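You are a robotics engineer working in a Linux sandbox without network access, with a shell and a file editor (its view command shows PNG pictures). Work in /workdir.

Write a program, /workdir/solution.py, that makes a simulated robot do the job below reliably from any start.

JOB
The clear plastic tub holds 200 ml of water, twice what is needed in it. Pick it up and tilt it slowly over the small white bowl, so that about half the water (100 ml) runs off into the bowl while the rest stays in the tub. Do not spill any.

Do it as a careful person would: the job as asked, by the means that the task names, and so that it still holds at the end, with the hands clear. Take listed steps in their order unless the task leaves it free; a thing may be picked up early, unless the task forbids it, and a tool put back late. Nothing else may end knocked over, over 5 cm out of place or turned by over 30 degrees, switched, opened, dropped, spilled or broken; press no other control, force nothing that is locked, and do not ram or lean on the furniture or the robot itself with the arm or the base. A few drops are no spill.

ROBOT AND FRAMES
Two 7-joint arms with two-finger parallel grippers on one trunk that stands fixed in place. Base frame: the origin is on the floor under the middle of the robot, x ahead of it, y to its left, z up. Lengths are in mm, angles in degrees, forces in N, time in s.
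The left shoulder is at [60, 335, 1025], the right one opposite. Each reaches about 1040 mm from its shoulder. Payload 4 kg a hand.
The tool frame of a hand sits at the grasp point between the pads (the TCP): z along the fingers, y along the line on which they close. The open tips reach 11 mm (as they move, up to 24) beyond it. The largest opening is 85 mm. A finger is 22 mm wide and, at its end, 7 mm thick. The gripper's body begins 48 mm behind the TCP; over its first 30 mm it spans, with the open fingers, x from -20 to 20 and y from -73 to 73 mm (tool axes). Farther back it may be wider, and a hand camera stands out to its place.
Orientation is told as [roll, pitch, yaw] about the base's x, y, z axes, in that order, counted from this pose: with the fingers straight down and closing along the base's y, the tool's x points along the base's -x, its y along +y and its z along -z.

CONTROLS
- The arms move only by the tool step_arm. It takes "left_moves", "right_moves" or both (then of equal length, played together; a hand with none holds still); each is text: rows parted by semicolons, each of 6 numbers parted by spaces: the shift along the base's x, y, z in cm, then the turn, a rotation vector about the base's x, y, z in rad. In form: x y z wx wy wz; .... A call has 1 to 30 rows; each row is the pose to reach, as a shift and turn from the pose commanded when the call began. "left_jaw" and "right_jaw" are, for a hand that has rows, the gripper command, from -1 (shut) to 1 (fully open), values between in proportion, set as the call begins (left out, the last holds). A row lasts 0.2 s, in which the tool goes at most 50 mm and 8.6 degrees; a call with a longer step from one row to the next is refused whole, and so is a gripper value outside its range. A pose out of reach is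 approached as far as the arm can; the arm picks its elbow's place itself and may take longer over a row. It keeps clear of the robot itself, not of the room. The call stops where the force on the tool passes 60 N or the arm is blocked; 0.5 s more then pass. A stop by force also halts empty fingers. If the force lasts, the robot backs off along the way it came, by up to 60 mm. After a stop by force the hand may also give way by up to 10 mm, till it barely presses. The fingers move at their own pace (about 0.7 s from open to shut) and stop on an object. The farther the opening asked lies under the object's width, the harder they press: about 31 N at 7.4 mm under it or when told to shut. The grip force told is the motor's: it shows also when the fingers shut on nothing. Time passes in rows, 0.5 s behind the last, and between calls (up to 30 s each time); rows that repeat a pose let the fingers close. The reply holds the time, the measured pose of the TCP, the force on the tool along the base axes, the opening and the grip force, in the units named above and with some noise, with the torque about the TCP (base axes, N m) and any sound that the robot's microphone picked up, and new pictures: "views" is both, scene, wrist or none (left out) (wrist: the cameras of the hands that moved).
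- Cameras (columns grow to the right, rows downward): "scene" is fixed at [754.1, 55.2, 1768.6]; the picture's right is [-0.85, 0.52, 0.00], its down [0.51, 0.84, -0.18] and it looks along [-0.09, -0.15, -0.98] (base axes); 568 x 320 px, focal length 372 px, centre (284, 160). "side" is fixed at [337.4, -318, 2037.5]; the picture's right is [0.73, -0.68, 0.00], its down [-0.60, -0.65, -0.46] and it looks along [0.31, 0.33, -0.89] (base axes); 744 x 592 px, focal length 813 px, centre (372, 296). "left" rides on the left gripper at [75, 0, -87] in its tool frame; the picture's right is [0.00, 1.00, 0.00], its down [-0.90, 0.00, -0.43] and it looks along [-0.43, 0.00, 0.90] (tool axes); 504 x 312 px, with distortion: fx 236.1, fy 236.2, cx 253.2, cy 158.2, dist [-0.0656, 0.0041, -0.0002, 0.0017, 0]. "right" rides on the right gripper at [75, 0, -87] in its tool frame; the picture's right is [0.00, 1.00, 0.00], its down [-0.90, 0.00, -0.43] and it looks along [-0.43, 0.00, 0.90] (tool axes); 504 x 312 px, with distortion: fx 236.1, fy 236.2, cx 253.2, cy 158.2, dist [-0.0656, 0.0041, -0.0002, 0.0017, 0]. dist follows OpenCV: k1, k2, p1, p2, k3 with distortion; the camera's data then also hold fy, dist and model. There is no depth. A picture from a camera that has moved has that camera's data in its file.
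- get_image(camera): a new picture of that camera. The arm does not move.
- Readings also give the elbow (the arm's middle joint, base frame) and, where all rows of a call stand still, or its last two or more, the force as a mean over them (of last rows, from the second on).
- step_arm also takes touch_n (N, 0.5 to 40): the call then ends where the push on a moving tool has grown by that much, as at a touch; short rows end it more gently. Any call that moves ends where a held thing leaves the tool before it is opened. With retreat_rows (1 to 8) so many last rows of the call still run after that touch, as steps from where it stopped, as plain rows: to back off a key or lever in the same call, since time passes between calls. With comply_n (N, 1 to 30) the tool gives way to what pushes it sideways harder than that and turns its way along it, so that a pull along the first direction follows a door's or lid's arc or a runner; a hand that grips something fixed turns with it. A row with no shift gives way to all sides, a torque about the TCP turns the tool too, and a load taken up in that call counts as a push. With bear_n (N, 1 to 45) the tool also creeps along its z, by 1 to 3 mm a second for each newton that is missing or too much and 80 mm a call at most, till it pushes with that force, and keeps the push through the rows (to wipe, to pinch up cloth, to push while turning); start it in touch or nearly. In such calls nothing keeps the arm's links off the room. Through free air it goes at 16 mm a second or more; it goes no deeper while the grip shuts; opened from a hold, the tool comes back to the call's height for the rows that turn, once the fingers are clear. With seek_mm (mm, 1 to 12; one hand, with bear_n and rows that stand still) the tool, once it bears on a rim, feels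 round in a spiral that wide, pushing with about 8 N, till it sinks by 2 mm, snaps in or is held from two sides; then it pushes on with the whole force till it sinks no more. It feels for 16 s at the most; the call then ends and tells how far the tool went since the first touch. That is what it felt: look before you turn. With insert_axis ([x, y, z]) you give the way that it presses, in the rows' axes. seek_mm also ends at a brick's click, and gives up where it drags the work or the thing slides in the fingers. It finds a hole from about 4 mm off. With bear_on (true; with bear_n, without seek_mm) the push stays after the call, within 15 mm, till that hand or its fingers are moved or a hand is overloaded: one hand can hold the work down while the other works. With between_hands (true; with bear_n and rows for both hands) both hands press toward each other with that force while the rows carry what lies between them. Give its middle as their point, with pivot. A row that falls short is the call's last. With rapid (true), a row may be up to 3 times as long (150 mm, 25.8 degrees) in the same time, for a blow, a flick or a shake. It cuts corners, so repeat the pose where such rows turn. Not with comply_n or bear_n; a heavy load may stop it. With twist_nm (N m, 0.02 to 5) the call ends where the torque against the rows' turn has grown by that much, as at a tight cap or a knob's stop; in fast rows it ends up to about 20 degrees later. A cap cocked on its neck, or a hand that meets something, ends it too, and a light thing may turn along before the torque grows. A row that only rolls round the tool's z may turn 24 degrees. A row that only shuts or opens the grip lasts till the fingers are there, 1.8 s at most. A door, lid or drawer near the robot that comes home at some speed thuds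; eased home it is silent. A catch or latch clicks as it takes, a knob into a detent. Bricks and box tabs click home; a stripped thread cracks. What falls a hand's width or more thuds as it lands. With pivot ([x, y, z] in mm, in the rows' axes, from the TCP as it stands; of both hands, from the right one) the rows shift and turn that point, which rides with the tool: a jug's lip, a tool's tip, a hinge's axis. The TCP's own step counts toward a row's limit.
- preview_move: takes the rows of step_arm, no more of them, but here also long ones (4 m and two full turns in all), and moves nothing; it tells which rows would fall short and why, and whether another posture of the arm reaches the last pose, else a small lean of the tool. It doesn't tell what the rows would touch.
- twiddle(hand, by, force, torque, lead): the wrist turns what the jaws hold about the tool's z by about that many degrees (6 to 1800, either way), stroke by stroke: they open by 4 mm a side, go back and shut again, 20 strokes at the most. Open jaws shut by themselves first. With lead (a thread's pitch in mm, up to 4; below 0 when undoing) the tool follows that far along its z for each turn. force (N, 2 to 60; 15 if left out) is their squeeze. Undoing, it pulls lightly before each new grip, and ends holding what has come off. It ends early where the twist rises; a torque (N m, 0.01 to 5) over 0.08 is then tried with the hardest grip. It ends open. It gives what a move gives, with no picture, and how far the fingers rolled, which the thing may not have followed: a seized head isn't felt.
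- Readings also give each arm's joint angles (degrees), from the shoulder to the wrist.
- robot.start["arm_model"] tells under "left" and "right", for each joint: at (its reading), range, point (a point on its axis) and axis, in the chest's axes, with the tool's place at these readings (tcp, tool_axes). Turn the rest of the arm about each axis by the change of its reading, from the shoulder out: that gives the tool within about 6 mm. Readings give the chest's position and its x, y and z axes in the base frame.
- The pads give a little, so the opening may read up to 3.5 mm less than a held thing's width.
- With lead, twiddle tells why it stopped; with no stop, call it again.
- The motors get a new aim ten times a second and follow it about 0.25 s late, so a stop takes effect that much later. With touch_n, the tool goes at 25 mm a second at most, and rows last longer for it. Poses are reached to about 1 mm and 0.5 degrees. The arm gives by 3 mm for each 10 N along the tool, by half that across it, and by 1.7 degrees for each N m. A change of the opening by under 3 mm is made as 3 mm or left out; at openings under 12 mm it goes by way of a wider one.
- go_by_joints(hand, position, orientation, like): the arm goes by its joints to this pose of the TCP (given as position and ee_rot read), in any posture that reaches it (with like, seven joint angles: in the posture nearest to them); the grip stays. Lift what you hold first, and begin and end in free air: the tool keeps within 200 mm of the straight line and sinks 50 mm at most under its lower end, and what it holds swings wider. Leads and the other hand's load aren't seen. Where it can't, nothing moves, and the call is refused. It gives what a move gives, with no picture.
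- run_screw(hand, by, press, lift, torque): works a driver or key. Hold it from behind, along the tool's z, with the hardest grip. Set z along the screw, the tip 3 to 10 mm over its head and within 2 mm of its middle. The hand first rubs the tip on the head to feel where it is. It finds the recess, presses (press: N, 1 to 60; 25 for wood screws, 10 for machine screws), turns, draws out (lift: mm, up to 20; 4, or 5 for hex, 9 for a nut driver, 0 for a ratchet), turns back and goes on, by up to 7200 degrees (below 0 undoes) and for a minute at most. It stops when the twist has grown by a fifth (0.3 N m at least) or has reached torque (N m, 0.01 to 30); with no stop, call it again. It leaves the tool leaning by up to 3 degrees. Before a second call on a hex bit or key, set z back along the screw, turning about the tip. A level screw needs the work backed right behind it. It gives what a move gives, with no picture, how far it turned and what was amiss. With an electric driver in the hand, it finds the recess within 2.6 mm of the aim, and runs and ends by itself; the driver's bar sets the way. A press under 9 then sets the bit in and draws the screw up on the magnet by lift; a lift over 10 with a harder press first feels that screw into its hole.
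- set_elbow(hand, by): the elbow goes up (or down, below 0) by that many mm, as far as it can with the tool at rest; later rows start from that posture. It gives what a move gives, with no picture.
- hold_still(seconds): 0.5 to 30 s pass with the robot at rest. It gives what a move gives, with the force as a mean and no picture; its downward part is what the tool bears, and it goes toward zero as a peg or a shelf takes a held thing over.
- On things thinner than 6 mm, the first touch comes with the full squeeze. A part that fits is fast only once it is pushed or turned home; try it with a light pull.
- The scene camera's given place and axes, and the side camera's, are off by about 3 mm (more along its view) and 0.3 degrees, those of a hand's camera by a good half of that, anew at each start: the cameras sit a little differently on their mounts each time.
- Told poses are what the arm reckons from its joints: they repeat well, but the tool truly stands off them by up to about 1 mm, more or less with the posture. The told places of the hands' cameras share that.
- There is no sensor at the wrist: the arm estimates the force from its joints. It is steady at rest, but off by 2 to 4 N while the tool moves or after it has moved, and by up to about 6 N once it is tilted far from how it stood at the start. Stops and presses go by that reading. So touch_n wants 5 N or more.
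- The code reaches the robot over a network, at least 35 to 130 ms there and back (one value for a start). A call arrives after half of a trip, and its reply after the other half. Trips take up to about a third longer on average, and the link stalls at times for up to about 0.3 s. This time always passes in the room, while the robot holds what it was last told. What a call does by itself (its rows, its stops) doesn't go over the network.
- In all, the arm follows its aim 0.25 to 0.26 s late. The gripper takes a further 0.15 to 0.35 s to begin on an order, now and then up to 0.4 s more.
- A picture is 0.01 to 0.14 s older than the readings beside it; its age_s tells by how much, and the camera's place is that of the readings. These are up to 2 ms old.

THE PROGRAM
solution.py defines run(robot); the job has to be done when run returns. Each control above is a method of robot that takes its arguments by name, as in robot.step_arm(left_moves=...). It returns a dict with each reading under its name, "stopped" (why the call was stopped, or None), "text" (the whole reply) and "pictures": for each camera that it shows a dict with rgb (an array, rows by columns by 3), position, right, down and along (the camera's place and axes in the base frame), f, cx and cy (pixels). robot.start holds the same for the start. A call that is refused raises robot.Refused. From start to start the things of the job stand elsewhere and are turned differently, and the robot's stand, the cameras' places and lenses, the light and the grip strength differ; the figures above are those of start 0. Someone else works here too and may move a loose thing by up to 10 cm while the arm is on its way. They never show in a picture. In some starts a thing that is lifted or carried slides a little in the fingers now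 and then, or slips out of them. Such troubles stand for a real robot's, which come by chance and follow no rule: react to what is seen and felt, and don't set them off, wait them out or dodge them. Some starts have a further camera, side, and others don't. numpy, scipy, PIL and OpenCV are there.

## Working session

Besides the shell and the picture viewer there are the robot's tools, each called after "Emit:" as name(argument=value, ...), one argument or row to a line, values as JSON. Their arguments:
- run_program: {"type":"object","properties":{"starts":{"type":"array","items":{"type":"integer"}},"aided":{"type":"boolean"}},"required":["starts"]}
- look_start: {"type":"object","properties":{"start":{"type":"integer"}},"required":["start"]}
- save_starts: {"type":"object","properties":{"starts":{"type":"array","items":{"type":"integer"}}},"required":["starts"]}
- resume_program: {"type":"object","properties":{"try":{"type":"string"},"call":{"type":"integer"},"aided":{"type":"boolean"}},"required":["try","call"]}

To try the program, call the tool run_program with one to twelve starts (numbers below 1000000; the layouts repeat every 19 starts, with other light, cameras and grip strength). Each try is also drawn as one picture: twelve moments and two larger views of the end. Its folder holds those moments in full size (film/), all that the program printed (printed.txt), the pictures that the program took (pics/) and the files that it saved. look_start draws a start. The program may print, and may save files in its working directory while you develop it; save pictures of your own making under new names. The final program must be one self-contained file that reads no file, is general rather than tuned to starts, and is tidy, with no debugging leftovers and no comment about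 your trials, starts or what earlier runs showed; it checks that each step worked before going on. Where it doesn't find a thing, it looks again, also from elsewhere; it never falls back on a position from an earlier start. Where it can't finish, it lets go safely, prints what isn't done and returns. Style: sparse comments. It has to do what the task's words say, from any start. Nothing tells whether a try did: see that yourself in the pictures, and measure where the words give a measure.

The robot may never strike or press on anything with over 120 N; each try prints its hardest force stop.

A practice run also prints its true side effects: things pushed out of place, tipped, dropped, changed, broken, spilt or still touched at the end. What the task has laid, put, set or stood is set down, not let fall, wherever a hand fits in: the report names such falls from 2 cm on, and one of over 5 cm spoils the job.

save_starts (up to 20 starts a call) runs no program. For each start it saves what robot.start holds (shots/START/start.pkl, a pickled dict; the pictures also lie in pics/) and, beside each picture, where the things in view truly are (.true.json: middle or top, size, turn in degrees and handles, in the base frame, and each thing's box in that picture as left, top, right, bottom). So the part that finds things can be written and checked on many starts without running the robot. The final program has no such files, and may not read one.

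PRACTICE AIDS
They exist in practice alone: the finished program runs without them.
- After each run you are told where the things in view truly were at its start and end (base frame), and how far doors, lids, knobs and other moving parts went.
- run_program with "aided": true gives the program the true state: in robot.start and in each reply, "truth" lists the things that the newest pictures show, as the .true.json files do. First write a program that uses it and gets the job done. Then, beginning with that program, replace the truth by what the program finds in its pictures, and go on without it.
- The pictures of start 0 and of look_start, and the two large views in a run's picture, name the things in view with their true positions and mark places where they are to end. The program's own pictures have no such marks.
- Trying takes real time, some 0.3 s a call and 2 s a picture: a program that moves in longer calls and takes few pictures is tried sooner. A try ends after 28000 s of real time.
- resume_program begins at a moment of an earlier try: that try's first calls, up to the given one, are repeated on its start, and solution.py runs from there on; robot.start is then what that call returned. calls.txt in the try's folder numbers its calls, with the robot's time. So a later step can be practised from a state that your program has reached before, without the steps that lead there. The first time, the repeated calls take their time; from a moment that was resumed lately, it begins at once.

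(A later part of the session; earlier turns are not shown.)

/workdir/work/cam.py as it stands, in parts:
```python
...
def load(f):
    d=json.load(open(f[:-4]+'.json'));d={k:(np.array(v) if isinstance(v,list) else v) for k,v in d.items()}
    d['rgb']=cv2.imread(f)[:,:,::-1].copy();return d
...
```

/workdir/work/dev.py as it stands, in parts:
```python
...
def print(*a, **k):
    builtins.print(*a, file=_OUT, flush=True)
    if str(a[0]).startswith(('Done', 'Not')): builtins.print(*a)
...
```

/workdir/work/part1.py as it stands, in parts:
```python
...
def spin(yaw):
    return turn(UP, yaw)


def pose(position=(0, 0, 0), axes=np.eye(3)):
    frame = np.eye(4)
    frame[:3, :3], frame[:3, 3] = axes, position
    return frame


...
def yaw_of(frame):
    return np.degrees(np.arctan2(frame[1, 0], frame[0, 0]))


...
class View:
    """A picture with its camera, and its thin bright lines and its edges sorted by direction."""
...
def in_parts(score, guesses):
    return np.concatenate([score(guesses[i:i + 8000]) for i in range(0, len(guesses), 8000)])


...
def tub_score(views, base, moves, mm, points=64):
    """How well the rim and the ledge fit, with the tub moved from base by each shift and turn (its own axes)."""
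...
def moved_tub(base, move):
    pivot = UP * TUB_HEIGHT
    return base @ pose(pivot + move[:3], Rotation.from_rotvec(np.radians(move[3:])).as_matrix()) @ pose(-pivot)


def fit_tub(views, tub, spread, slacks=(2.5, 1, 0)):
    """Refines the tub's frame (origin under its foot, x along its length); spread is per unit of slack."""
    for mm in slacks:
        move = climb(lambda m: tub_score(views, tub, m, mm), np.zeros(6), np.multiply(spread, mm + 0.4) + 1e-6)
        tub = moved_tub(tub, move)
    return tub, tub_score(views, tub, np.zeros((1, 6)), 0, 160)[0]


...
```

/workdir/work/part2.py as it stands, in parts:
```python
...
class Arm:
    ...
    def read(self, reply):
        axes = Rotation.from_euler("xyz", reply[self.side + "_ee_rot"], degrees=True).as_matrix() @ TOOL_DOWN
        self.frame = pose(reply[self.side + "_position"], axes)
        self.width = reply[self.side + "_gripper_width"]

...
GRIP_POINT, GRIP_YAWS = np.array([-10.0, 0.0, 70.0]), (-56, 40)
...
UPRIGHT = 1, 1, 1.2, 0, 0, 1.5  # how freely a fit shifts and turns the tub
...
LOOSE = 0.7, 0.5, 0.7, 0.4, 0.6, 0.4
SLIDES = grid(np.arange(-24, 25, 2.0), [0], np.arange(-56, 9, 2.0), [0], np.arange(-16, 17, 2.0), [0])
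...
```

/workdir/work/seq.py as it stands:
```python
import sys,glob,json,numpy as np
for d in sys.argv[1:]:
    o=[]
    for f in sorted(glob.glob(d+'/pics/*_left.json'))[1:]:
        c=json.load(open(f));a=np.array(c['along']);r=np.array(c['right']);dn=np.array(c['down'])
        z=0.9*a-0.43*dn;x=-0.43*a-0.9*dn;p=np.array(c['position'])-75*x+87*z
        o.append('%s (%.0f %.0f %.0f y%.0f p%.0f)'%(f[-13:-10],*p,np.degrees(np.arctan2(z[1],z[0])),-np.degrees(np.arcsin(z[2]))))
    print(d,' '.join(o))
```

Emit:
run_program(
  starts=[3017,3018,3019,3020,3021,3022,3023,3024,3025,3026],
)

```text
start 3017: the program ran to its end; ended at 116 s after 63 calls; force stops 0; side effects: none; picture: runs/017_start3017/film.png
truly, at the start (base frame, mm): food tub middle [867.0, 28.0, 867.0], turned -45.0 degrees; small bowl middle [883.0, -135.0, 821.0], turned -30.0 degrees
truly, at the end (base frame, mm): food tub middle [867.0, 28.0, 867.0], turned -44.0 degrees; small bowl middle [883.0, -135.0, 821.0], turned -30.0 degrees; cup peg middle [992.0, 98.0, 886.0], turned -90.0 degrees; vacuum flask middle [1073.0, 109.0, 967.0], turned 153.0 degrees; flask cap middle [1080.0, 53.0, 849.0], turned -90.0 degrees; right burner knob middle [804.0, 261.0, 625.0], turned to 0.0 degrees (shut 0.0, open 150.0); dish rack middle [1120.0, -18.0, 903.0], turned -90.0 degrees; heater spout middle [1170.0, -317.0, 940.0], turned to 0.0 degrees (shut 0.0, open 16.0); deep plate middle [1111.0, -95.0, 941.0], turned -86.0 degrees; top sink drawer middle [964.0, -20.0, 666.0], slid to 0.0 (shut 0.0, open 340.0)
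truly, parts that move: heater spout turns from 0 (shut) to 16 (open) degrees: 0 at the start, 0 to 0 on the way, 0 at the end; top sink drawer slides from 0 (shut) to 340 (open) mm: 0 at the start, 0 to 0 on the way, 0 at the end; right burner knob turns from 0 (shut) to 150 (open) degrees: 0 at the start, 0 to 0 on the way, 0 at the end; drip tray spout turns from -30 (shut) to 30 (open) degrees: -0 at the start, -0 to -0 on the way, -0 at the end; middle sink drawer slides from 0 (shut) to 340 (open) mm: 0 at the start, 0 to 0 on the way, 0 at the end
Done. About 100 ml were poured and 103 ml are in the tub.

start 3018: the program ran to its end; ended at 142 s after 77 calls; force stops 0; side effects: none; picture: runs/017_start3018/film.png
truly, at the start (base frame, mm): food tub middle [870.0, 193.0, 867.0], turned -75.0 degrees; small bowl middle [901.0, 5.0, 821.0], turned 105.0 degrees
truly, at the end (base frame, mm): food tub middle [882.0, 193.0, 867.0], turned -45.0 degrees; small bowl middle [901.0, 5.0, 821.0], turned 105.0 degrees; cup peg middle [992.0, 198.0, 886.0], turned -90.0 degrees; vacuum flask middle [1073.0, 209.0, 967.0], turned 153.0 degrees; flask cap middle [1080.0, 153.0, 849.0], turned -90.0 degrees; right burner knob middle [804.0, 361.0, 625.0], turned to 0.0 degrees (shut 0.0, open 150.0); deep plate middle [1111.0, 5.0, 941.0], turned -86.0 degrees; heater spout middle [1170.0, -217.0, 940.0], turned to 0.0 degrees (shut 0.0, open 16.0); drip tray spout middle [1102.0, -110.0, 805.0], turned to -0.0 degrees (shut -30.0, open 30.0); deep plate middle [1150.0, 6.0, 943.0], turned -87.0 degrees; frying pan middle [913.0, 626.0, 791.0], turned -170.0 degrees; dish rack middle [1120.0, 82.0, 903.0], turned -90.0 degrees
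truly, parts that move: heater spout turns from 0 (shut) to 16 (open) degrees: 0 at the start, 0 to 0 on the way, 0 at the end; drip tray spout turns from -30 (shut) to 30 (open) degrees: -0 at the start, -0 to -0 on the way, -0 at the end; top sink drawer slides from 0 (shut) to 340 (open) mm: 0 at the start, 0 to 0 on the way, 0 at the end; right burner knob turns from 0 (shut) to 150 (open) degrees: 0 at the start, 0 to 0 on the way, 0 at the end; middle sink drawer slides from 0 (shut) to 340 (open) mm: 0 at the start, 0 to 0 on the way, 0 at the end
Done. About 103 ml were poured and 97 ml are in the tub.

start 3019: the program ran to its end; ended at 155 s after 82 calls; force stops 0; side effects: none; picture: runs/017_start3019/film.png
truly, at the start (base frame, mm): food tub middle [910.0, 124.0, 867.0], turned 58.0 degrees; small bowl middle [884.0, -45.0, 821.0], turned -176.0 degrees
truly, at the end (base frame, mm): food tub middle [899.0, 124.0, 867.0], turned 28.0 degrees; small bowl middle [884.0, -45.0, 821.0], turned -176.0 degrees; cup peg middle [992.0, 148.0, 886.0], turned -90.0 degrees; vacuum flask middle [1073.0, 159.0, 967.0], turned 153.0 degrees; deep plate middle [1111.0, -45.0, 941.0], turned -86.0 degrees; flask cap middle [1080.0, 103.0, 849.0], turned -90.0 degrees; dish rack middle [1120.0, 32.0, 903.0], turned -90.0 degrees; deep plate middle [1150.0, -44.0, 943.0], turned -87.0 degrees; top sink drawer middle [964.0, 30.0, 666.0], slid to 0.0 (shut 0.0, open 340.0); drip tray middle [1110.0, 30.0, 817.0], turned -90.0 degrees; heater spout middle [1170.0, -267.0, 940.0], turned to 0.0 degrees (shut 0.0, open 16.0); drip tray spout middle [1102.0, -160.0, 805.0], turned to -0.0 degrees (shut -30.0, open 30.0)
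truly, parts that move: heater spout turns from 0 (shut) to 16 (open) degrees: 0 at the start, 0 to 0 on the way, 0 at the end; drip tray spout turns from -30 (shut) to 30 (open) degrees: -0 at the start, -0 to -0 on the way, -0 at the end; top sink drawer slides from 0 (shut) to 340 (open) mm: 0 at the start, 0 to 0 on the way, 0 at the end; water temperature dial turns from -55 (shut) to 55 (open) degrees: -15 at the start, -15 to -15 on the way, -15 at the end; right burner knob turns from 0 (shut) to 150 (open) degrees: 0 at the start, 0 to 0 on the way, 0 at the end; middle sink drawer slides from 0 (shut) to 340 (open) mm: 0 at the start, 0 to 0 on the way, 0 at the end
Done. About 104 ml were poured and 97 ml are in the tub.

start 3020: the program ran to its end; ended at 126 s after 71 calls; force stops 0; side effects: none; picture: runs/017_start3020/film.png
truly, at the start (base frame, mm): food tub middle [859.0, 208.0, 867.0], turned -11.0 degrees; small bowl middle [842.0, -24.0, 821.0], turned 92.0 degrees
truly, at the end (base frame, mm): food tub middle [860.0, 207.0, 867.0], turned -11.0 degrees; small bowl middle [842.0, -24.0, 821.0], turned 92.0 degrees; cup peg middle [992.0, 198.0, 886.0], turned -90.0 degrees; vacuum flask middle [1073.0, 209.0, 967.0], turned 153.0 degrees; right burner knob middle [804.0, 361.0, 625.0], turned to 0.0 degrees (shut 0.0, open 150.0); flask cap middle [1080.0, 153.0, 849.0], turned -90.0 degrees
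truly, parts that move: right burner knob turns from 0 (shut) to 150 (open) degrees: 0 at the start, 0 to 0 on the way, 0 at the end; top sink drawer slides from 0 (shut) to 340 (open) mm: 0 at the start, 0 to 0 on the way, 0 at the end; drip tray spout turns from -30 (shut) to 30 (open) degrees: -0 at the start, -0 to -0 on the way, -0 at the end
Done. About 100 ml were poured and 99 ml are in the tub.

start 3021: the program ran to its end; ended at 161 s after 89 calls; force stops 0; side effects: none; picture: runs/017_start3021/film.png
truly, at the start (base frame, mm): food tub middle [861.0, 96.0, 867.0], turned -121.0 degrees; small bowl middle [809.0, -137.0, 821.0], turned -180.0 degrees
truly, at the end (base frame, mm): food tub middle [852.0, 94.0, 867.0], turned -152.0 degrees; small bowl middle [809.0, -137.0, 821.0], turned -180.0 degrees; cup peg middle [942.0, 98.0, 886.0], turned -90.0 degrees; vacuum flask middle [1023.0, 109.0, 967.0], turned 153.0 degrees; flask cap middle [1030.0, 53.0, 849.0], turned -90.0 degrees; deep plate middle [1061.0, -95.0, 941.0], turned -86.0 degrees; dish rack middle [1070.0, -18.0, 903.0], turned -90.0 degrees; deep plate middle [1100.0, -94.0, 943.0], turned -87.0 degrees; drip tray middle [1060.0, -20.0, 817.0], turned -90.0 degrees; top sink drawer middle [914.0, -20.0, 666.0], slid to 0.0 (shut 0.0, open 340.0)
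truly, parts that move: top sink drawer slides from 0 (shut) to 340 (open) mm: 0 at the start, 0 to 0 on the way, 0 at the end; right burner knob turns from 0 (shut) to 150 (open) degrees: 0 at the start, 0 to 0 on the way, 0 at the end; drip tray spout turns from -30 (shut) to 30 (open) degrees: -0 at the start, -0 to -0 on the way, -0 at the end; middle sink drawer slides from 0 (shut) to 340 (open) mm: 0 at the start, 0 to 0 on the way, 0 at the end; heater spout turns from 0 (shut) to 16 (open) degrees: 0 at the start, 0 to 0 on the way, 0 at the end
Done. About 96 ml were poured and 107 ml are in the tub.

start 3022: the program ran to its end; ended at 111 s after 59 calls; force stops 0; side effects: none; picture: runs/017_start3022/film.png
truly, at the start (base frame, mm): food tub middle [879.0, 89.0, 867.0], turned 173.0 degrees; small bowl middle [888.0, -36.0, 821.0], turned 98.0 degrees
truly, at the end (base frame, mm): food tub middle [878.0, 87.0, 867.0], turned 172.0 degrees; small bowl middle [888.0, -36.0, 821.0], turned 98.0 degrees; cup peg middle [992.0, 198.0, 886.0], turned -90.0 degrees; vacuum flask middle [1073.0, 209.0, 967.0], turned 153.0 degrees; flask cap middle [1080.0, 153.0, 849.0], turned -90.0 degrees; heater spout middle [1170.0, -217.0, 940.0], turned to 0.0 degrees (shut 0.0, open 16.0); deep plate middle [1111.0, 5.0, 941.0], turned -86.0 degrees; drip tray spout middle [1102.0, -110.0, 805.0], turned to -0.0 degrees (shut -30.0, open 30.0); dish rack middle [1120.0, 82.0, 903.0], turned -90.0 degrees; top sink drawer middle [964.0, 80.0, 666.0], slid to 0.0 (shut 0.0, open 340.0)
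truly, parts that move: heater spout turns from 0 (shut) to 16 (open) degrees: 0 at the start, 0 to 0 on the way, 0 at the end; drip tray spout turns from -30 (shut) to 30 (open) degrees: -0 at the start, -0 to -0 on the way, -0 at the end; top sink drawer slides from 0 (shut) to 340 (open) mm: 0 at the start, 0 to 0 on the way, 0 at the end; right burner knob turns from 0 (shut) to 150 (open) degrees: 0 at the start, 0 to 0 on the way, 0 at the end; middle sink drawer slides from 0 (shut) to 340 (open) mm: 0 at the start, 0 to 0 on the way, 0 at the end
Done. About 102 ml were poured and 98 ml are in the tub.

start 3023: the program ran to its end; ended at 146 s after 71 calls; force stops 0; side effects: none; picture: runs/017_start3023/film.png
truly, at the start (base frame, mm): food tub middle [810.0, 78.0, 867.0], turned -131.0 degrees; small bowl middle [832.0, -84.0, 821.0], turned -92.0 degrees
truly, at the end (base frame, mm): food tub middle [810.0, 75.0, 867.0], turned -156.0 degrees; small bowl middle [832.0, -84.0, 821.0], turned -92.0 degrees; cup peg middle [942.0, 148.0, 886.0], turned -90.0 degrees; vacuum flask middle [1023.0, 159.0, 967.0], turned 153.0 degrees; deep plate middle [1061.0, -45.0, 941.0], turned -86.0 degrees; flask cap middle [1030.0, 103.0, 849.0], turned -90.0 degrees; heater spout middle [1120.0, -267.0, 940.0], turned to 0.0 degrees (shut 0.0, open 16.0); dish rack middle [1070.0, 32.0, 903.0], turned -90.0 degrees; top sink drawer middle [914.0, 30.0, 666.0], slid to 0.0 (shut 0.0, open 340.0)
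truly, parts that move: heater spout turns from 0 (shut) to 16 (open) degrees: 0 at the start, 0 to 0 on the way, 0 at the end; top sink drawer slides from 0 (shut) to 340 (open) mm: 0 at the start, 0 to 0 on the way, 0 at the end; drip tray spout turns from -30 (shut) to 30 (open) degrees: -0 at the start, -0 to -0 on the way, -0 at the end; water temperature dial turns from -55 (shut) to 55 (open) degrees: -15 at the start, -15 to -15 on the way, -15 at the end; right burner knob turns from 0 (shut) to 150 (open) degrees: 0 at the start, 0 to 0 on the way, 0 at the end; middle sink drawer slides from 0 (shut) to 340 (open) mm: 0 at the start, 0 to 0 on the way, 0 at the end
Done. About 105 ml were poured and 95 ml are in the tub.

start 3024: the program ran to its end; ended at 141 s after 71 calls; force stops 0; side effects: none; picture: runs/017_start3024/film.png
truly, at the start (base frame, mm): food tub middle [782.0, 56.0, 867.0], turned 80.0 degrees; small bowl middle [841.0, -90.0, 821.0], turned -175.0 degrees
truly, at the end (base frame, mm): food tub middle [794.0, 55.0, 867.0], turned 24.0 degrees; small bowl middle [841.0, -90.0, 821.0], turned -175.0 degrees; cup peg middle [942.0, 148.0, 886.0], turned -90.0 degrees; heater spout middle [1120.0, -267.0, 940.0], turned to 0.0 degrees (shut 0.0, open 16.0); deep plate middle [1061.0, -45.0, 941.0], turned -86.0 degrees; vacuum flask middle [1023.0, 160.0, 967.0], turned 153.0 degrees; drip tray spout middle [1052.0, -159.0, 805.0], turned to -0.0 degrees (shut -30.0, open 30.0); flask cap middle [1030.0, 103.0, 849.0], turned -90.0 degrees; hot water lever middle [1132.0, -202.0, 1171.0], turned to 0.0 degrees (shut 0.0, open 80.0)
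truly, parts that move: heater spout turns from 0 (shut) to 16 (open) degrees: 0 at the start, 0 to 0 on the way, 0 at the end; drip tray spout turns from -30 (shut) to 30 (open) degrees: -0 at the start, -0 to -0 on the way, -0 at the end; hot water lever turns from 0 (shut) to 80 (open) degrees: 0 at the start, 0 to 0 on the way, 0 at the end; top sink drawer slides from 0 (shut) to 340 (open) mm: 0 at the start, 0 to 0 on the way, 0 at the end; water temperature dial turns from -55 (shut) to 55 (open) degrees: -15 at the start, -15 to -15 on the way, -15 at the end; right burner knob turns from 0 (shut) to 150 (open) degrees: 0 at the start, 0 to 0 on the way, 0 at the end; middle sink drawer slides from 0 (shut) to 340 (open) mm: 0 at the start, 0 to 0 on the way, 0 at the end
Done. About 107 ml were poured and 95 ml are in the tub.

start 3025: the program ran to its end; ended at 118 s after 65 calls; force stops 0; side effects: none; picture: runs/017_start3025/film.png
truly, at the start (base frame, mm): food tub middle [888.0, 163.0, 867.0], turned -180.0 degrees; small bowl middle [853.0, 10.0, 821.0], turned -164.0 degrees
truly, at the end (base frame, mm): food tub middle [888.0, 162.0, 867.0], turned -180.0 degrees; small bowl middle [853.0, 10.0, 821.0], turned -164.0 degrees; cup peg middle [992.0, 148.0, 886.0], turned -90.0 degrees; vacuum flask middle [1073.0, 159.0, 967.0], turned 153.0 degrees; flask cap middle [1080.0, 103.0, 849.0], turned -90.0 degrees; deep plate middle [1111.0, -45.0, 941.0], turned -86.0 degrees; right burner knob middle [804.0, 311.0, 625.0], turned to 0.0 degrees (shut 0.0, open 150.0); drip tray spout middle [1102.0, -160.0, 805.0], turned to -0.0 degrees (shut -30.0, open 30.0); dish rack middle [1120.0, 32.0, 903.0], turned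 -90.0 degrees
truly, parts that move: drip tray spout turns from -30 (shut) to 30 (open) degrees: -0 at the start, -0 to -0 on the way, -0 at the end; right burner knob turns from 0 (shut) to 150 (open) degrees: 0 at the start, 0 to 0 on the way, 0 at the end; top sink drawer slides from 0 (shut) to 340 (open) mm: 0 at the start, 0 to 0 on the way, 0 at the end; middle sink drawer slides from 0 (shut) to 340 (open) mm: 0 at the start, 0 to 0 on the way, 0 at the end
Done. About 98 ml were poured and 105 ml are in the tub.

start 3026: the program ran to its end; ended at 152 s after 79 calls; force stops 0; side effects: none; picture: runs/017_start3026/film.png
truly, at the start (base frame, mm): food tub middle [846.0, 63.0, 867.0], turned 20.0 degrees; small bowl middle [855.0, -90.0, 821.0], turned -108.0 degrees
truly, at the end (base frame, mm): food tub middle [847.0, 63.0, 867.0], turned 20.0 degrees; small bowl middle [855.0, -90.0, 821.0], turned -108.0 degrees; cup peg middle [992.0, 148.0, 886.0], turned -90.0 degrees; vacuum flask middle [1073.0, 160.0, 967.0], turned 153.0 degrees; deep plate middle [1111.0, -45.0, 941.0], turned -86.0 degrees; flask cap middle [1080.0, 103.0, 849.0], turned -90.0 degrees
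truly, parts that move: top sink drawer slides from 0 (shut) to 340 (open) mm: 0 at the start, 0 to 0 on the way, 0 at the end; right burner knob turns from 0 (shut) to 150 (open) degrees: 0 at the start, 0 to 0 on the way, 0 at the end; drip tray spout turns from -30 (shut) to 30 (open) degrees: -0 at the start, -0 to -0 on the way, -0 at the end; middle sink drawer slides from 0 (shut) to 340 (open) mm: 0 at the start, 0 to 0 on the way, 0 at the end; heater spout turns from 0 (shut) to 16 (open) degrees: 0 at the start, 0 to 0 on the way, 0 at the end
Done. About 100 ml were poured and 101 ml are in the tub.
```

```bash
cd /workdir; python work/verify.py 017 work/v17.png $(seq 3017 3026); python work/seq.py runs/017_start3026 runs/017_start3019 runs/017_start3021; cat > work/grips.py <<'E'
import sys,glob,json,numpy as np
for d in sys.argv[1:]:
    s=''
    for f in sorted(glob.glob(d+'/pics/*_left.json'))[1:]:
        c=json.load(open(f));a=np.array(c['along']);dn=np.array(c['down'])
        z=0.9*a-0.43*dn;x=-0.43*a-0.9*dn;p=np.array(c['position'])-75*x+87*z;pitch=-np.degrees(np.arcsin(z[2]))
        roll=abs(c['right'][2])
        s+='T' if roll>.3 else 'S' if p[2]>1060 else 'L' if pitch>45 else 'P' if pitch>33 else 'a' if p[2]>970 else 'G' if p[2]<880 else '.'
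    print(d[5:],s)
E
python work/grips.py runs/017_*
```

```text
3017 tub [867.  25. 799.] yaw -44 level 27.5 ml 103
3018 tub [882. 191. 800.] yaw -45 level 26.25 ml 97
3019 tub [901. 125. 798.] yaw 28 level 26.25 ml 97
3020 tub [862. 208. 800.] yaw -12 level 26.75 ml 99
3021 tub [852.  93. 802.] yaw 28 level 28.5 ml 107
3022 tub [874.  85. 802.] yaw -9 level 26.25 ml 97
3023 tub [808.  71. 801.] yaw 24 level 25.75 ml 95
3024 tub [794.  55. 800.] yaw 23 level 25.75 ml 95
3025 tub [888. 161. 802.] yaw 1 level 27.75 ml 104
3026 tub [848.  64. 800.] yaw 20 level 27.0 ml 101
26.87552121658082 51.15199615199615
runs/017_start3026 007 (724 39 1085 y-15 p50) 012 (768 84 1020 y-15 p50) 014 (732 21 995 y20 p15) 017 (764 35 890 y20 p15) 019 (837 60 870 y20 p15) 023 (837 60 901 y20 p15) 027 (837 60 919 y20 p15) 037 (768 83 1020 y-15 p50) 039 (734 23 993 y20 p15) 042 (766 34 892 y20 p15) 045 (838 60 869 y20 p15) 049 (838 60 900 y20 p15) 053 (815 47 899 y-25 p15) 057 (816 20 912 y-15 p27) 061 (819 -2 902 y2 p33) 066 (818 -4 895 y13 p33) 070 (818 -5 896 y15 p33) 075 (818 -7 896 y15 p33) 079 (813 47 902 y-25 p17) 083 (837 59 899 y19 p17) 093 (768 83 1019 y-15 p50) 095 (734 22 993 y20 p15) 098 (767 36 891 y20 p15)
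runs/017_start3019 006 (750 83 1107 y-15 p50) 011 (710 -28 1107 y-15 p50) 017 (832 106 1019 y-15 p50) 020 (882 90 980 y-31 p38) 033 (823 103 1019 y-15 p50) 035 (794 63 993 y29 p15) 038 (825 82 888 y28 p15) 040 (893 118 870 y28 p15) 044 (894 118 899 y28 p15) 048 (870 104 899 y2 p15) 051 (847 92 899 y-25 p15) 055 (850 63 914 y-15 p27) 059 (853 39 903 y2 p33) 065 (853 38 895 y10 p33) 068 (853 34 897 y12 p32) 073 (854 33 897 y13 p32) 077 (849 92 904 y-25 p15) 081 (869 105 902 y2 p15) 084 (893 120 903 y29 p15) 094 (822 105 1019 y-15 p50) 097 (793 66 991 y28 p15) 099 (826 85 888 y28 p15)
runs/017_start3021 007 (677 -7 1089 y-15 p50) 012 (784 117 1023 y-15 p50) 015 (834 62 984 y-31 p38) 028 (773 116 1023 y-15 p50) 030 (746 37 995 y28 p15) 033 (775 54 892 y28 p15) 035 (843 89 872 y28 p15) 039 (843 88 902 y28 p15) 043 (824 67 902 y15 p15) 046 (805 44 903 y1 p15) 050 (787 22 902 y-12 p15) 053 (770 -0 903 y-25 p15) 057 (772 -27 914 y-15 p27) 061 (775 -51 905 y3 p33) 067 (776 -53 899 y10 p33) 070 (774 -56 900 y12 p33) 075 (774 -56 900 y13 p33) 079 (770 1 904 y-25 p15) 083 (786 23 903 y-12 p15) 086 (805 45 902 y1 p15) 090 (822 67 904 y15 p15) 093 (843 90 901 y28 p15) 103 (773 115 1023 y-15 p50) 105 (745 38 996 y28 p15) 107 (776 54 891 y28 p15)
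017_start3017 SLa.G..TTTTTT..La.
017_start3018 SLPLa.G...TTTTT...La.
017_start3019 SSLPLa.G...TTTTT...La.
017_start3020 SLa.G....TTTTT....La.
017_start3021 SLPLa.G.....TTTTT.....La.
017_start3022 SLa.G..TTTTT..La.
017_start3023 SLPLa.G..TTTTT..La.
017_start3024 SLPLa.G..TTTTT..La.
017_start3025 SLa.G...TTTTT...La.
017_start3026 SLa.G..La.G..TTTTT..La.
```

View /workdir/work/v17.png

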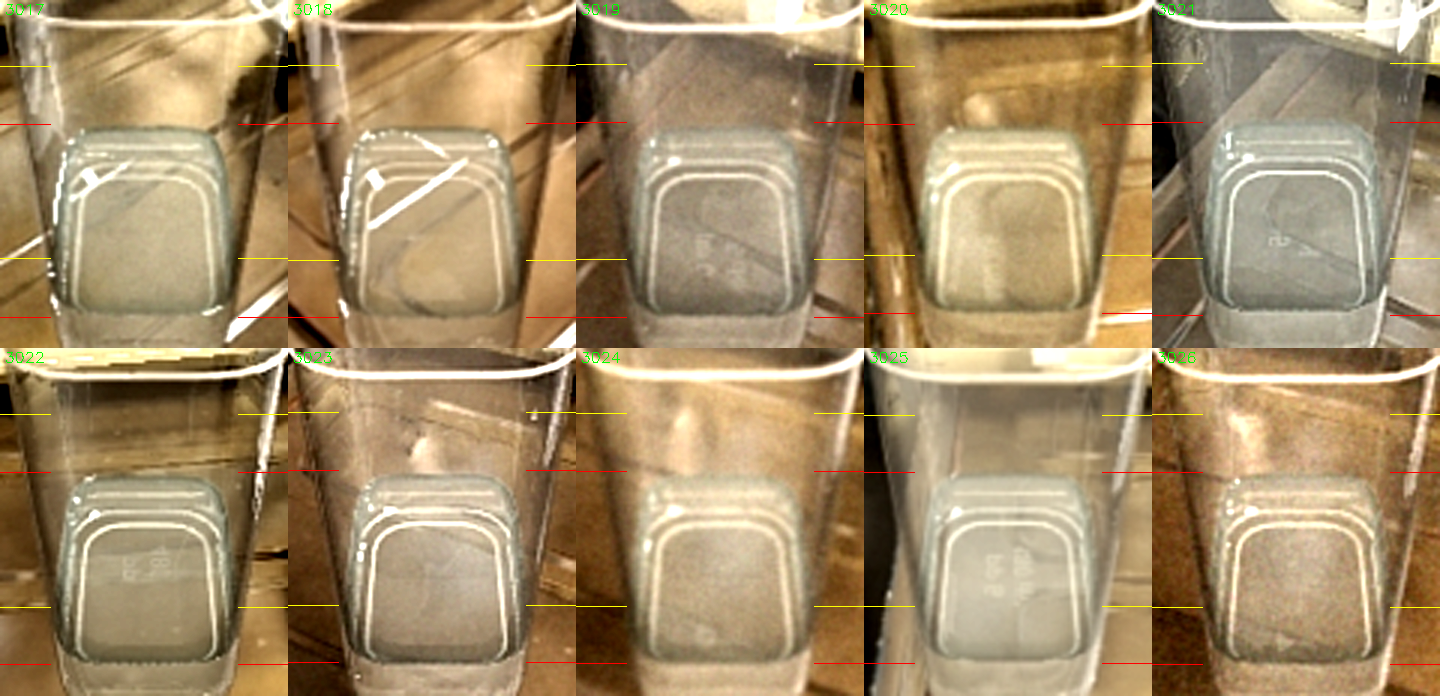

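Emit:
run_program(
  starts=[3027,3028,3029,3030,3031,3032,3033,3034,3035],
)

```text
start 3027: the program ran to its end; ended at 153 s after 77 calls; force stops 0; side effects: none; picture: runs/018_start3027/film.png
truly, at the start (base frame, mm): food tub middle [872.0, 68.0, 867.0], turned 83.0 degrees; small bowl middle [942.0, -93.0, 821.0], turned -5.0 degrees
truly, at the end (base frame, mm): food tub middle [885.0, 65.0, 867.0], turned 28.0 degrees; small bowl middle [942.0, -93.0, 821.0], turned -5.0 degrees; cup peg middle [1042.0, 148.0, 886.0], turned -90.0 degrees; heater spout middle [1220.0, -267.0, 940.0], turned to 0.0 degrees (shut 0.0, open 16.0); deep plate middle [1161.0, -45.0, 941.0], turned -86.0 degrees; vacuum flask middle [1123.0, 159.0, 967.0], turned 153.0 degrees; drip tray spout middle [1152.0, -160.0, 805.0], turned to -0.0 degrees (shut -30.0, open 30.0); hot water lever middle [1232.0, -202.0, 1171.0], turned to 0.0 degrees (shut 0.0, open 80.0); flask cap middle [1130.0, 103.0, 849.0], turned -90.0 degrees
truly, parts that move: heater spout turns from 0 (shut) to 16 (open) degrees: 0 at the start, 0 to 0 on the way, 0 at the end; drip tray spout turns from -30 (shut) to 30 (open) degrees: -0 at the start, -0 to -0 on the way, -0 at the end; hot water lever turns from 0 (shut) to 80 (open) degrees: 0 at the start, 0 to 0 on the way, 0 at the end; water temperature dial turns from -55 (shut) to 55 (open) degrees: -15 at the start, -15 to -15 on the way, -15 at the end; top sink drawer slides from 0 (shut) to 340 (open) mm: 0 at the start, 0 to 0 on the way, 0 at the end; right burner knob turns from 0 (shut) to 150 (open) degrees: 0 at the start, 0 to 0 on the way, 0 at the end; middle sink drawer slides from 0 (shut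) to 340 (open) mm: 0 at the start, 0 to 0 on the way, 0 at the end
Done. About 102 ml were poured and 98 ml are in the tub.

start 3028: the program ran to its end; ended at 122 s after 65 calls; force stops 0; side effects: none; picture: runs/018_start3028/film.png
truly, at the start (base frame, mm): food tub middle [847.0, 104.0, 867.0], turned -31.0 degrees; small bowl middle [819.0, -63.0, 821.0], turned 53.0 degrees
truly, at the end (base frame, mm): food tub middle [848.0, 103.0, 867.0], turned -31.0 degrees; small bowl middle [819.0, -63.0, 821.0], turned 53.0 degrees; cup peg middle [942.0, 148.0, 886.0], turned -90.0 degrees; vacuum flask middle [1023.0, 159.0, 967.0], turned 153.0 degrees; flask cap middle [1030.0, 103.0, 849.0], turned -90.0 degrees; right burner knob middle [754.0, 311.0, 625.0], turned to 0.0 degrees (shut 0.0, open 150.0); dish rack middle [1070.0, 32.0, 903.0], turned -90.0 degrees; deep plate middle [1061.0, -45.0, 941.0], turned -86.0 degrees; heater spout middle [1120.0, -267.0, 940.0], turned to 0.0 degrees (shut 0.0, open 16.0); drip tray spout middle [1052.0, -160.0, 805.0], turned to -0.0 degrees (shut -30.0, open 30.0); top sink drawer middle [914.0, 30.0, 666.0], slid to 0.0 (shut 0.0, open 340.0); drip tray middle [1060.0, 30.0, 817.0], turned -90.0 degrees
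truly, parts that move: heater spout turns from 0 (shut) to 16 (open) degrees: 0 at the start, 0 to 0 on the way, 0 at the end; drip tray spout turns from -30 (shut) to 30 (open) degrees: -0 at the start, -0 to -0 on the way, -0 at the end; top sink drawer slides from 0 (shut) to 340 (open) mm: 0 at the start, 0 to 0 on the way, 0 at the end; right burner knob turns from 0 (shut) to 150 (open) degrees: 0 at the start, 0 to 0 on the way, 0 at the end; middle sink drawer slides from 0 (shut) to 340 (open) mm: 0 at the start, 0 to 0 on the way, 0 at the end; water temperature dial turns from -55 (shut) to 55 (open) degrees: -15 at the start, -15 to -15 on the way, -15 at the end
Done. About 103 ml were poured and 96 ml are in the tub.

start 3029: the program ran to its end; ended at 135 s after 69 calls; force stops 0; side effects: none; picture: runs/018_start3029/film.png
truly, at the start (base frame, mm): food tub middle [908.0, 158.0, 867.0], turned 38.0 degrees; small bowl middle [918.0, -38.0, 821.0], turned -108.0 degrees
truly, at the end (base frame, mm): food tub middle [908.0, 159.0, 867.0], turned 38.0 degrees; small bowl middle [918.0, -38.0, 821.0], turned -108.0 degrees; cup peg middle [1042.0, 198.0, 886.0], turned -90.0 degrees; vacuum flask middle [1123.0, 209.0, 967.0], turned 153.0 degrees; deep plate middle [1161.0, 5.0, 941.0], turned -86.0 degrees; flask cap middle [1130.0, 153.0, 849.0], turned -90.0 degrees; dish rack middle [1170.0, 82.0, 903.0], turned -90.0 degrees; deep plate middle [1200.0, 6.0, 943.0], turned -87.0 degrees; top sink drawer middle [1014.0, 80.0, 666.0], slid to 0.0 (shut 0.0, open 340.0); drip tray middle [1160.0, 80.0, 817.0], turned -90.0 degrees; heater spout middle [1220.0, -217.0, 940.0], turned to 0.0 degrees (shut 0.0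, open 16.0)
truly, parts that move: heater spout turns from 0 (shut) to 16 (open) degrees: 0 at the start, 0 to 0 on the way, 0 at the end; top sink drawer slides from 0 (shut) to 340 (open) mm: 0 at the start, 0 to 0 on the way, 0 at the end; right burner knob turns from 0 (shut) to 150 (open) degrees: 0 at the start, 0 to 0 on the way, 0 at the end; drip tray spout turns from -30 (shut) to 30 (open) degrees: -0 at the start, -0 to -0 on the way, -0 at the end; middle sink drawer slides from 0 (shut) to 340 (open) mm: 0 at the start, 0 to 0 on the way, 0 at the end; water temperature dial turns from -55 (shut) to 55 (open) degrees: -15 at the start, -15 to -15 on the way, -15 at the end
Done. About 102 ml were poured and 101 ml are in the tub.

start 3030: the program ran to its end; ended at 183 s after 100 calls; force stops 0; side effects: none; picture: runs/018_start3030/film.png
truly, at the start (base frame, mm): food tub middle [920.0, 141.0, 867.0], turned -108.0 degrees; small bowl middle [867.0, -78.0, 821.0], turned 122.0 degrees
truly, at the end (base frame, mm): food tub middle [904.0, 140.0, 867.0], turned -148.0 degrees; small bowl middle [867.0, -78.0, 821.0], turned 122.0 degrees; cup peg middle [992.0, 148.0, 886.0], turned -90.0 degrees; vacuum flask middle [1073.0, 160.0, 967.0], turned 153.0 degrees; flask cap middle [1080.0, 103.0, 849.0], turned -90.0 degrees; deep plate middle [1111.0, -45.0, 941.0], turned -86.0 degrees; dish rack middle [1120.0, 32.0, 903.0], turned -90.0 degrees; deep plate middle [1150.0, -44.0, 943.0], turned -87.0 degrees; drip tray middle [1110.0, 31.0, 817.0], turned -90.0 degrees; top sink drawer middle [964.0, 30.0, 666.0], slid to 0.0 (shut 0.0, open 340.0); heater spout middle [1170.0, -267.0, 940.0], turned to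 0.0 degrees (shut 0.0, open 16.0)
truly, parts that move: heater spout turns from 0 (shut) to 16 (open) degrees: 0 at the start, 0 to 0 on the way, 0 at the end; top sink drawer slides from 0 (shut) to 340 (open) mm: 0 at the start, 0 to 0 on the way, 0 at the end; right burner knob turns from 0 (shut) to 150 (open) degrees: 0 at the start, 0 to 0 on the way, 0 at the end; drip tray spout turns from -30 (shut) to 30 (open) degrees: -0 at the start, -0 to -0 on the way, -0 at the end; middle sink drawer slides from 0 (shut) to 340 (open) mm: 0 at the start, 0 to 0 on the way, 0 at the end
Done. About 101 ml were poured and 102 ml are in the tub.

start 3031: the program ran to its end; ended at 139 s after 71 calls; force stops 0; side effects: none; picture: runs/018_start3031/film.png
truly, at the start (base frame, mm): food tub middle [841.0, 128.0, 867.0], turned 96.0 degrees; small bowl middle [904.0, -27.0, 821.0], turned 173.0 degrees
truly, at the end (base frame, mm): food tub middle [856.0, 133.0, 867.0], turned 132.0 degrees; small bowl middle [904.0, -27.0, 821.0], turned 173.0 degrees; cup peg middle [992.0, 148.0, 886.0], turned -90.0 degrees; vacuum flask middle [1073.0, 160.0, 967.0], turned 153.0 degrees; deep plate middle [1111.0, -45.0, 941.0], turned -86.0 degrees; right burner knob middle [804.0, 312.0, 625.0], turned to 0.0 degrees (shut 0.0, open 150.0); heater spout middle [1170.0, -267.0, 940.0], turned to 0.0 degrees (shut 0.0, open 16.0); drip tray spout middle [1102.0, -159.0, 805.0], turned to -0.0 degrees (shut -30.0, open 30.0); flask cap middle [1080.0, 103.0, 849.0], turned -90.0 degrees; hot water lever middle [1182.0, -202.0, 1171.0], turned to 0.0 degrees (shut 0.0, open 80.0); deep plate middle [1150.0, -44.0, 943.0], turned -87.0 degrees
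truly, parts that move: heater spout turns from 0 (shut) to 16 (open) degrees: 0 at the start, 0 to 0 on the way, 0 at the end; hot water lever turns from 0 (shut) to 80 (open) degrees: 0 at the start, 0 to 0 on the way, 0 at the end; drip tray spout turns from -30 (shut) to 30 (open) degrees: -0 at the start, -0 to -0 on the way, -0 at the end; top sink drawer slides from 0 (shut) to 340 (open) mm: 0 at the start, 0 to 0 on the way, 0 at the end; right burner knob turns from 0 (shut) to 150 (open) degrees: 0 at the start, 0 to 0 on the way, 0 at the end; water temperature dial turns from -55 (shut) to 55 (open) degrees: -15 at the start, -15 to -15 on the way, -15 at the end; middle sink drawer slides from 0 (shut) to 340 (open) mm: 0 at the start, 0 to 0 on the way, 0 at the end
Done. About 102 ml were poured and 102 ml are in the tub.

start 3032: the program ran to its end; ended at 149 s after 85 calls; force stops 0; side effects: none; picture: runs/018_start3032/film.png
truly, at the start (base frame, mm): food tub middle [912.0, 154.0, 867.0], turned 172.0 degrees; small bowl middle [885.0, -71.0, 821.0], turned -129.0 degrees
truly, at the end (base frame, mm): food tub middle [894.0, 127.0, 867.0], turned 166.0 degrees; small bowl middle [885.0, -71.0, 821.0], turned -129.0 degrees; cup peg middle [992.0, 148.0, 886.0], turned -90.0 degrees; vacuum flask middle [1073.0, 159.0, 967.0], turned 153.0 degrees; flask cap middle [1080.0, 103.0, 849.0], turned -90.0 degrees; heater spout middle [1170.0, -267.0, 940.0], turned to 0.0 degrees (shut 0.0, open 16.0); right burner knob middle [804.0, 311.0, 625.0], turned to 0.0 degrees (shut 0.0, open 150.0); deep plate middle [1111.0, -45.0, 941.0], turned -86.0 degrees; drip tray spout middle [1102.0, -160.0, 805.0],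 turned to -0.0 degrees (shut -30.0, open 30.0); dish rack middle [1120.0, 32.0, 903.0], turned -90.0 degrees; hot water lever middle [1182.0, -202.0, 1171.0], turned to 0.0 degrees (shut 0.0, open 80.0)
truly, parts that move: heater spout turns from 0 (shut) to 16 (open) degrees: 0 at the start, 0 to 0 on the way, 0 at the end; drip tray spout turns from -30 (shut) to 30 (open) degrees: -0 at the start, -0 to -0 on the way, -0 at the end; hot water lever turns from 0 (shut) to 80 (open) degrees: 0 at the start, 0 to 0 on the way, 0 at the end; top sink drawer slides from 0 (shut) to 340 (open) mm: 0 at the start, 0 to 0 on the way, 0 at the end; right burner knob turns from 0 (shut) to 150 (open) degrees: 0 at the start, 0 to 0 on the way, 0 at the end; spray trigger turns from 0 (shut) to 24 (open) degrees: -0 at the start, -0 to -0 on the way, -0 at the end; middle sink drawer slides from 0 (shut) to 340 (open) mm: 0 at the start, 0 to 0 on the way, 0 at the end
Done. About 108 ml were poured and 93 ml are in the tub.

start 3033: the program ran to its end; ended at 140 s after 71 calls; force stops 0; side effects: none; picture: runs/018_start3033/film.png
truly, at the start (base frame, mm): food tub middle [814.0, 142.0, 867.0], turned -70.0 degrees; small bowl middle [844.0, -7.0, 821.0], turned 102.0 degrees
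truly, at the end (base frame, mm): food tub middle [823.0, 142.0, 867.0], turned -44.0 degrees; small bowl middle [844.0, -7.0, 821.0], turned 102.0 degrees; cup peg middle [942.0, 148.0, 886.0], turned -90.0 degrees; vacuum flask middle [1023.0, 159.0, 967.0], turned 153.0 degrees; deep plate middle [1061.0, -45.0, 941.0], turned -86.0 degrees; flask cap middle [1030.0, 103.0, 849.0], turned -90.0 degrees; right burner knob middle [754.0, 311.0, 625.0], turned to 0.0 degrees (shut 0.0, open 150.0); drip tray spout middle [1052.0, -160.0, 805.0], turned to -0.0 degrees (shut -30.0, open 30.0); heater spout middle [1120.0, -267.0, 940.0], turned to 0.0 degrees (shut 0.0, open 16.0); deep plate middle [1100.0, -44.0, 943.0], turned -87.0 degrees
truly, parts that move: drip tray spout turns from -30 (shut) to 30 (open) degrees: -0 at the start, -0 to -0 on the way, -0 at the end; heater spout turns from 0 (shut) to 16 (open) degrees: 0 at the start, 0 to 0 on the way, 0 at the end; top sink drawer slides from 0 (shut) to 340 (open) mm: 0 at the start, 0 to 0 on the way, 0 at the end; right burner knob turns from 0 (shut) to 150 (open) degrees: 0 at the start, 0 to 0 on the way, 0 at the end; middle sink drawer slides from 0 (shut) to 340 (open) mm: 0 at the start, 0 to 0 on the way, 0 at the end; water temperature dial turns from -55 (shut) to 55 (open) degrees: -15 at the start, -15 to -15 on the way, -15 at the end
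Done. About 108 ml were poured and 92 ml are in the tub.

start 3034: the program ran to its end; ended at 153 s after 77 calls; force stops 0; side effects: none; picture: runs/018_start3034/film.png
truly, at the start (base frame, mm): food tub middle [849.0, 141.0, 867.0], turned -104.0 degrees; small bowl middle [910.0, -44.0, 821.0], turned -169.0 degrees
truly, at the end (base frame, mm): food tub middle [860.0, 137.0, 867.0], turned -154.0 degrees; small bowl middle [910.0, -44.0, 821.0], turned -169.0 degrees; cup peg middle [992.0, 148.0, 886.0], turned -90.0 degrees; vacuum flask middle [1073.0, 159.0, 967.0], turned 153.0 degrees; deep plate middle [1111.0, -45.0, 941.0], turned -86.0 degrees; heater spout middle [1170.0, -267.0, 940.0], turned to 0.0 degrees (shut 0.0, open 16.0); drip tray spout middle [1102.0, -160.0, 805.0], turned to -0.0 degrees (shut -30.0, open 30.0); flask cap middle [1080.0, 103.0, 849.0], turned -90.0 degrees; deep plate middle [1150.0, -44.0, 943.0], turned -87.0 degrees; dish rack middle [1120.0, 32.0, 903.0], turned -90.0 degrees; top sink drawer middle [964.0, 30.0, 666.0], slid to 0.0 (shut 0.0, open 340.0)
truly, parts that move: heater spout turns from 0 (shut) to 16 (open) degrees: 0 at the start, 0 to 0 on the way, 0 at the end; drip tray spout turns from -30 (shut) to 30 (open) degrees: -0 at the start, -0 to -0 on the way, -0 at the end; right burner knob turns from 0 (shut) to 150 (open) degrees: 0 at the start, 0 to 0 on the way, 0 at the end; top sink drawer slides from 0 (shut) to 340 (open) mm: 0 at the start, 0 to 0 on the way, 0 at the end; middle sink drawer slides from 0 (shut) to 340 (open) mm: 0 at the start, 0 to 0 on the way, 0 at the end
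Done. About 102 ml were poured and 101 ml are in the tub.

start 3035: the program ran to its end; ended at 155 s after 83 calls; force stops 0; side effects: none; picture: runs/018_start3035/film.png
truly, at the start (base frame, mm): food tub middle [833.0, 148.0, 867.0], turned -88.0 degrees; small bowl middle [867.0, -84.0, 821.0], turned 180.0 degrees
truly, at the end (base frame, mm): food tub middle [850.0, 147.0, 867.0], turned -43.0 degrees; small bowl middle [867.0, -84.0, 821.0], turned 180.0 degrees; cup peg middle [992.0, 148.0, 886.0], turned -90.0 degrees; vacuum flask middle [1073.0, 159.0, 967.0], turned 153.0 degrees; right burner knob middle [804.0, 311.0, 625.0], turned to 0.0 degrees (shut 0.0, open 150.0); flask cap middle [1080.0, 103.0, 849.0], turned -90.0 degrees; heater spout middle [1170.0, -267.0, 940.0], turned to 0.0 degrees (shut 0.0, open 16.0)
truly, parts that move: heater spout turns from 0 (shut) to 16 (open) degrees: 0 at the start, 0 to 0 on the way, 0 at the end; right burner knob turns from 0 (shut) to 150 (open) degrees: 0 at the start, 0 to 0 on the way, 0 at the end; top sink drawer slides from 0 (shut) to 340 (open) mm: 0 at the start, 0 to 0 on the way, 0 at the end; drip tray spout turns from -30 (shut) to 30 (open) degrees: -0 at the start, -0 to -0 on the way, -0 at the end; water temperature dial turns from -55 (shut) to 55 (open) degrees: -15 at the start, -15 to -15 on the way, -15 at the end
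Done. About 97 ml were poured and 102 ml are in the tub.
```

```bash
cd /workdir; python work/verify.py 018 work/v18.png $(seq 3027 3035); python work/grips.py runs/018_*; python work/seq.py runs/018_start3030 runs/018_start3032 | cut -c1-520; python - <<'E'
import glob,cv2,numpy as np
T=[]
for s in range(3017,3036):
    f=sorted(glob.glob(f'runs/01[78]_start{s}/pics/*_right.png'))[-1]
    im=cv2.resize(cv2.imread(f)[40:230,150:350],None,fx=1.2,fy=1.2,interpolation=cv2.INTER_CUBIC);cv2.putText(im,str(s),(4,14),0,.5,(0,255,0),1);T.append(im)
T.append(T[0]*0)
cv2.imwrite('work/b18.png',np.vstack([np.hstack(T[i:i+5]) for i in range(0,20,5)]))
E
cat > work/slide.py <<'E'
import sys,glob
exec(open('work/part1.py').read()+open('work/part2.py').read())
exec(open('work/cam.py').read())
def frame(c):
    z=0.9*c['along']-0.43*c['down'];z/=np.linalg.norm(z);y=c['right'];x=np.cross(y,z)
    return pose(c['position']-75*x+87*z,np.c_[x,y,z])
for d in sys.argv[1:]:
    out=[];held=None
    for f in sorted(glob.glob(d+'/pics/*_left.png'))[1:]:
        c=load(f);F=frame(c);pitch=-np.degrees(np.arcsin(F[2,2]))
        if pitch>45:held=None
        if held is None:
            if F[2,3]<880 and pitch<20:
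                y=yaw_of(F[:,[2]]);t=fit_tub([View(c)],pose(F[:3,3]-spin(y)@GRIP_POINT,spin(y)),UPRIGHT)[0]
                held=np.linalg.inv(F)@t;p0=np.linalg.inv(held)[:3,3];out.append('|')
            continue
        v=[View(c)];e=F@held
        s=SLIDES[np.argmax(in_parts(lambda m: tub_score(v,e,m,1.5),SLIDES))]
        t=max((fit_tub(v,g,LOOSE) for g in (e,moved_tub(e,s))),key=lambda f:f[1])[0]
        held=np.linalg.inv(F)@t;out.append('%.0f'%np.linalg.norm((np.linalg.inv(held)[:3,3]-p0)[[0,2]]))
    print(d[5:],' '.join(out),flush=True)
E
timeout 500 python work/slide.py runs/017_* runs/018_*
```

```text
3027 tub [887.  67. 795.] yaw 28 level 26.5 ml 98
3028 tub [849. 104. 799.] yaw -32 level 26.0 ml 96
3029 tub [909. 162. 800.] yaw 38 level 27.0 ml 101
3030 tub [902. 138. 801.] yaw 31 level 27.25 ml 102
3031 tub [855. 134. 801.] yaw -48 level 27.25 ml 102
3032 tub [894. 128. 799.] yaw -14 level 25.25 ml 93
3033 tub [824. 141. 800.] yaw -45 level 25.0 ml 92
3034 tub [860. 134. 801.] yaw 26 level 27.0 ml 101
3035 tub [849. 146. 802.] yaw -43 level 27.25 ml 102
26.87552121658082 51.15199615199615
018_start3027 SLPLa.G...TTTTT...La.
018_start3028 SLa.G...TTTTT...La.
018_start3029 SLa.G...TTTTTT...La.
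018_start3030 SLPLa.G.La.G....TTTTT....La.
018_start3031 SLPLa.G..TTTTT..La.
018_start3032 SLa.G..La.G...TTTTT...La.
018_start3033 SLPLa.G..TTTTT..La.
018_start3034 SLPLa.G...TTTTT...La.
018_start3035 SLPLa.G....TTTTT....La.
runs/018_start3030 007 (732 52 1086 y-15 p50) 012 (843 162 1021 y-15 p50) 015 (898 100 984 y-18 p38) 028 (826 160 1022 y-15 p50) 031 (801 73 995 y32 p15) 033 (830 91 890 y32 p15) 036 (894 132 871 y32 p15) 040 (893 132 901 y32 p15) 050 (825 159 1022 y-15 p50) 052 (802 75 997 y32 p15) 055 (831 92 891 y32 p15) 057 (895 133 871 y32 p15) 061 (895 133 901 y32 p15) 065 (871 108 901 y13 p15) 068 (849 84 901 y-6 p15) 072 (829 59 901 y-26 p15) 075 (830 30 914 y-15 p28) 079 (832 9 904 y3 p34) 084 (832 6 898 y10 p33) 088 (833 
runs/018_start3032 007 (757 58 1094 y-15 p50) 012 (833 175 1023 y-15 p50) 015 (792 172 995 y-8 p15) 017 (828 169 888 y-9 p15) 020 (904 156 868 y-8 p15) 024 (904 156 899 y-8 p15) 027 (885 126 902 y-14 p15) 037 (812 145 1022 y-15 p50) 040 (777 156 994 y-13 p15) 042 (806 150 894 y-15 p15) 045 (884 130 871 y-14 p15) 049 (884 130 901 y-14 p15) 052 (865 99 900 y-19 p15) 056 (845 66 901 y-25 p15) 060 (849 38 912 y-15 p28) 064 (850 17 904 y3 p33) 069 (851 14 898 y10 p33) 073 (850 12 898 y12 p32) 078 (850 12 899 y13 p32) 08
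017_start3017 | 1 0 1 1 1 1 1 1 1 1
017_start3018 | 0 0 0 1 0 1 1 0 0 0 1
017_start3019 | 1 1 2 3 2 3 2 3 3 3 3
017_start3020 | 1 1 1 1 1 1 1 1 1 2 2 2 2
017_start3021 | 1 0 0 1 0 0 0 1 1 1 0 1 0 0 1
017_start3022 | 1 1 1 1 1 1 1 1 4
017_start3023 | 0 0 2 3 3 3 3 2 2
017_start3024 | 1 1 1 1 1 1 1 1 1
017_start3025 | 1 7 7 7 7 7 7 7 5 5 5
017_start3026 | 19 18 | 0 0 0 1 1 1 1 1 1
018_start3027 | 0 0 1 1 0 1 1 1 1 1 0
018_start3028 | 2 2 2 2 1 2 2 2 2 2 2
018_start3029 | 0 0 0 0 0 0 1 1 1 1 0 1
018_start3030 | 24 | 0 0 0 0 0 0 1 1 1 0 0 0 5
018_start3031 | 1 1 1 2 1 1 1 1 1
018_start3032 | 1 33 | 0 0 0 0 0 0 0 0 0 0 0
018_start3033 | 0 0 0 1 0 0 1 0 0
018_start3034 | 1 1 1 1 0 1 1 1 1 1 1
018_start3035 | 1 0 1 0 1 0 1 0 1 1 1 1 1
```

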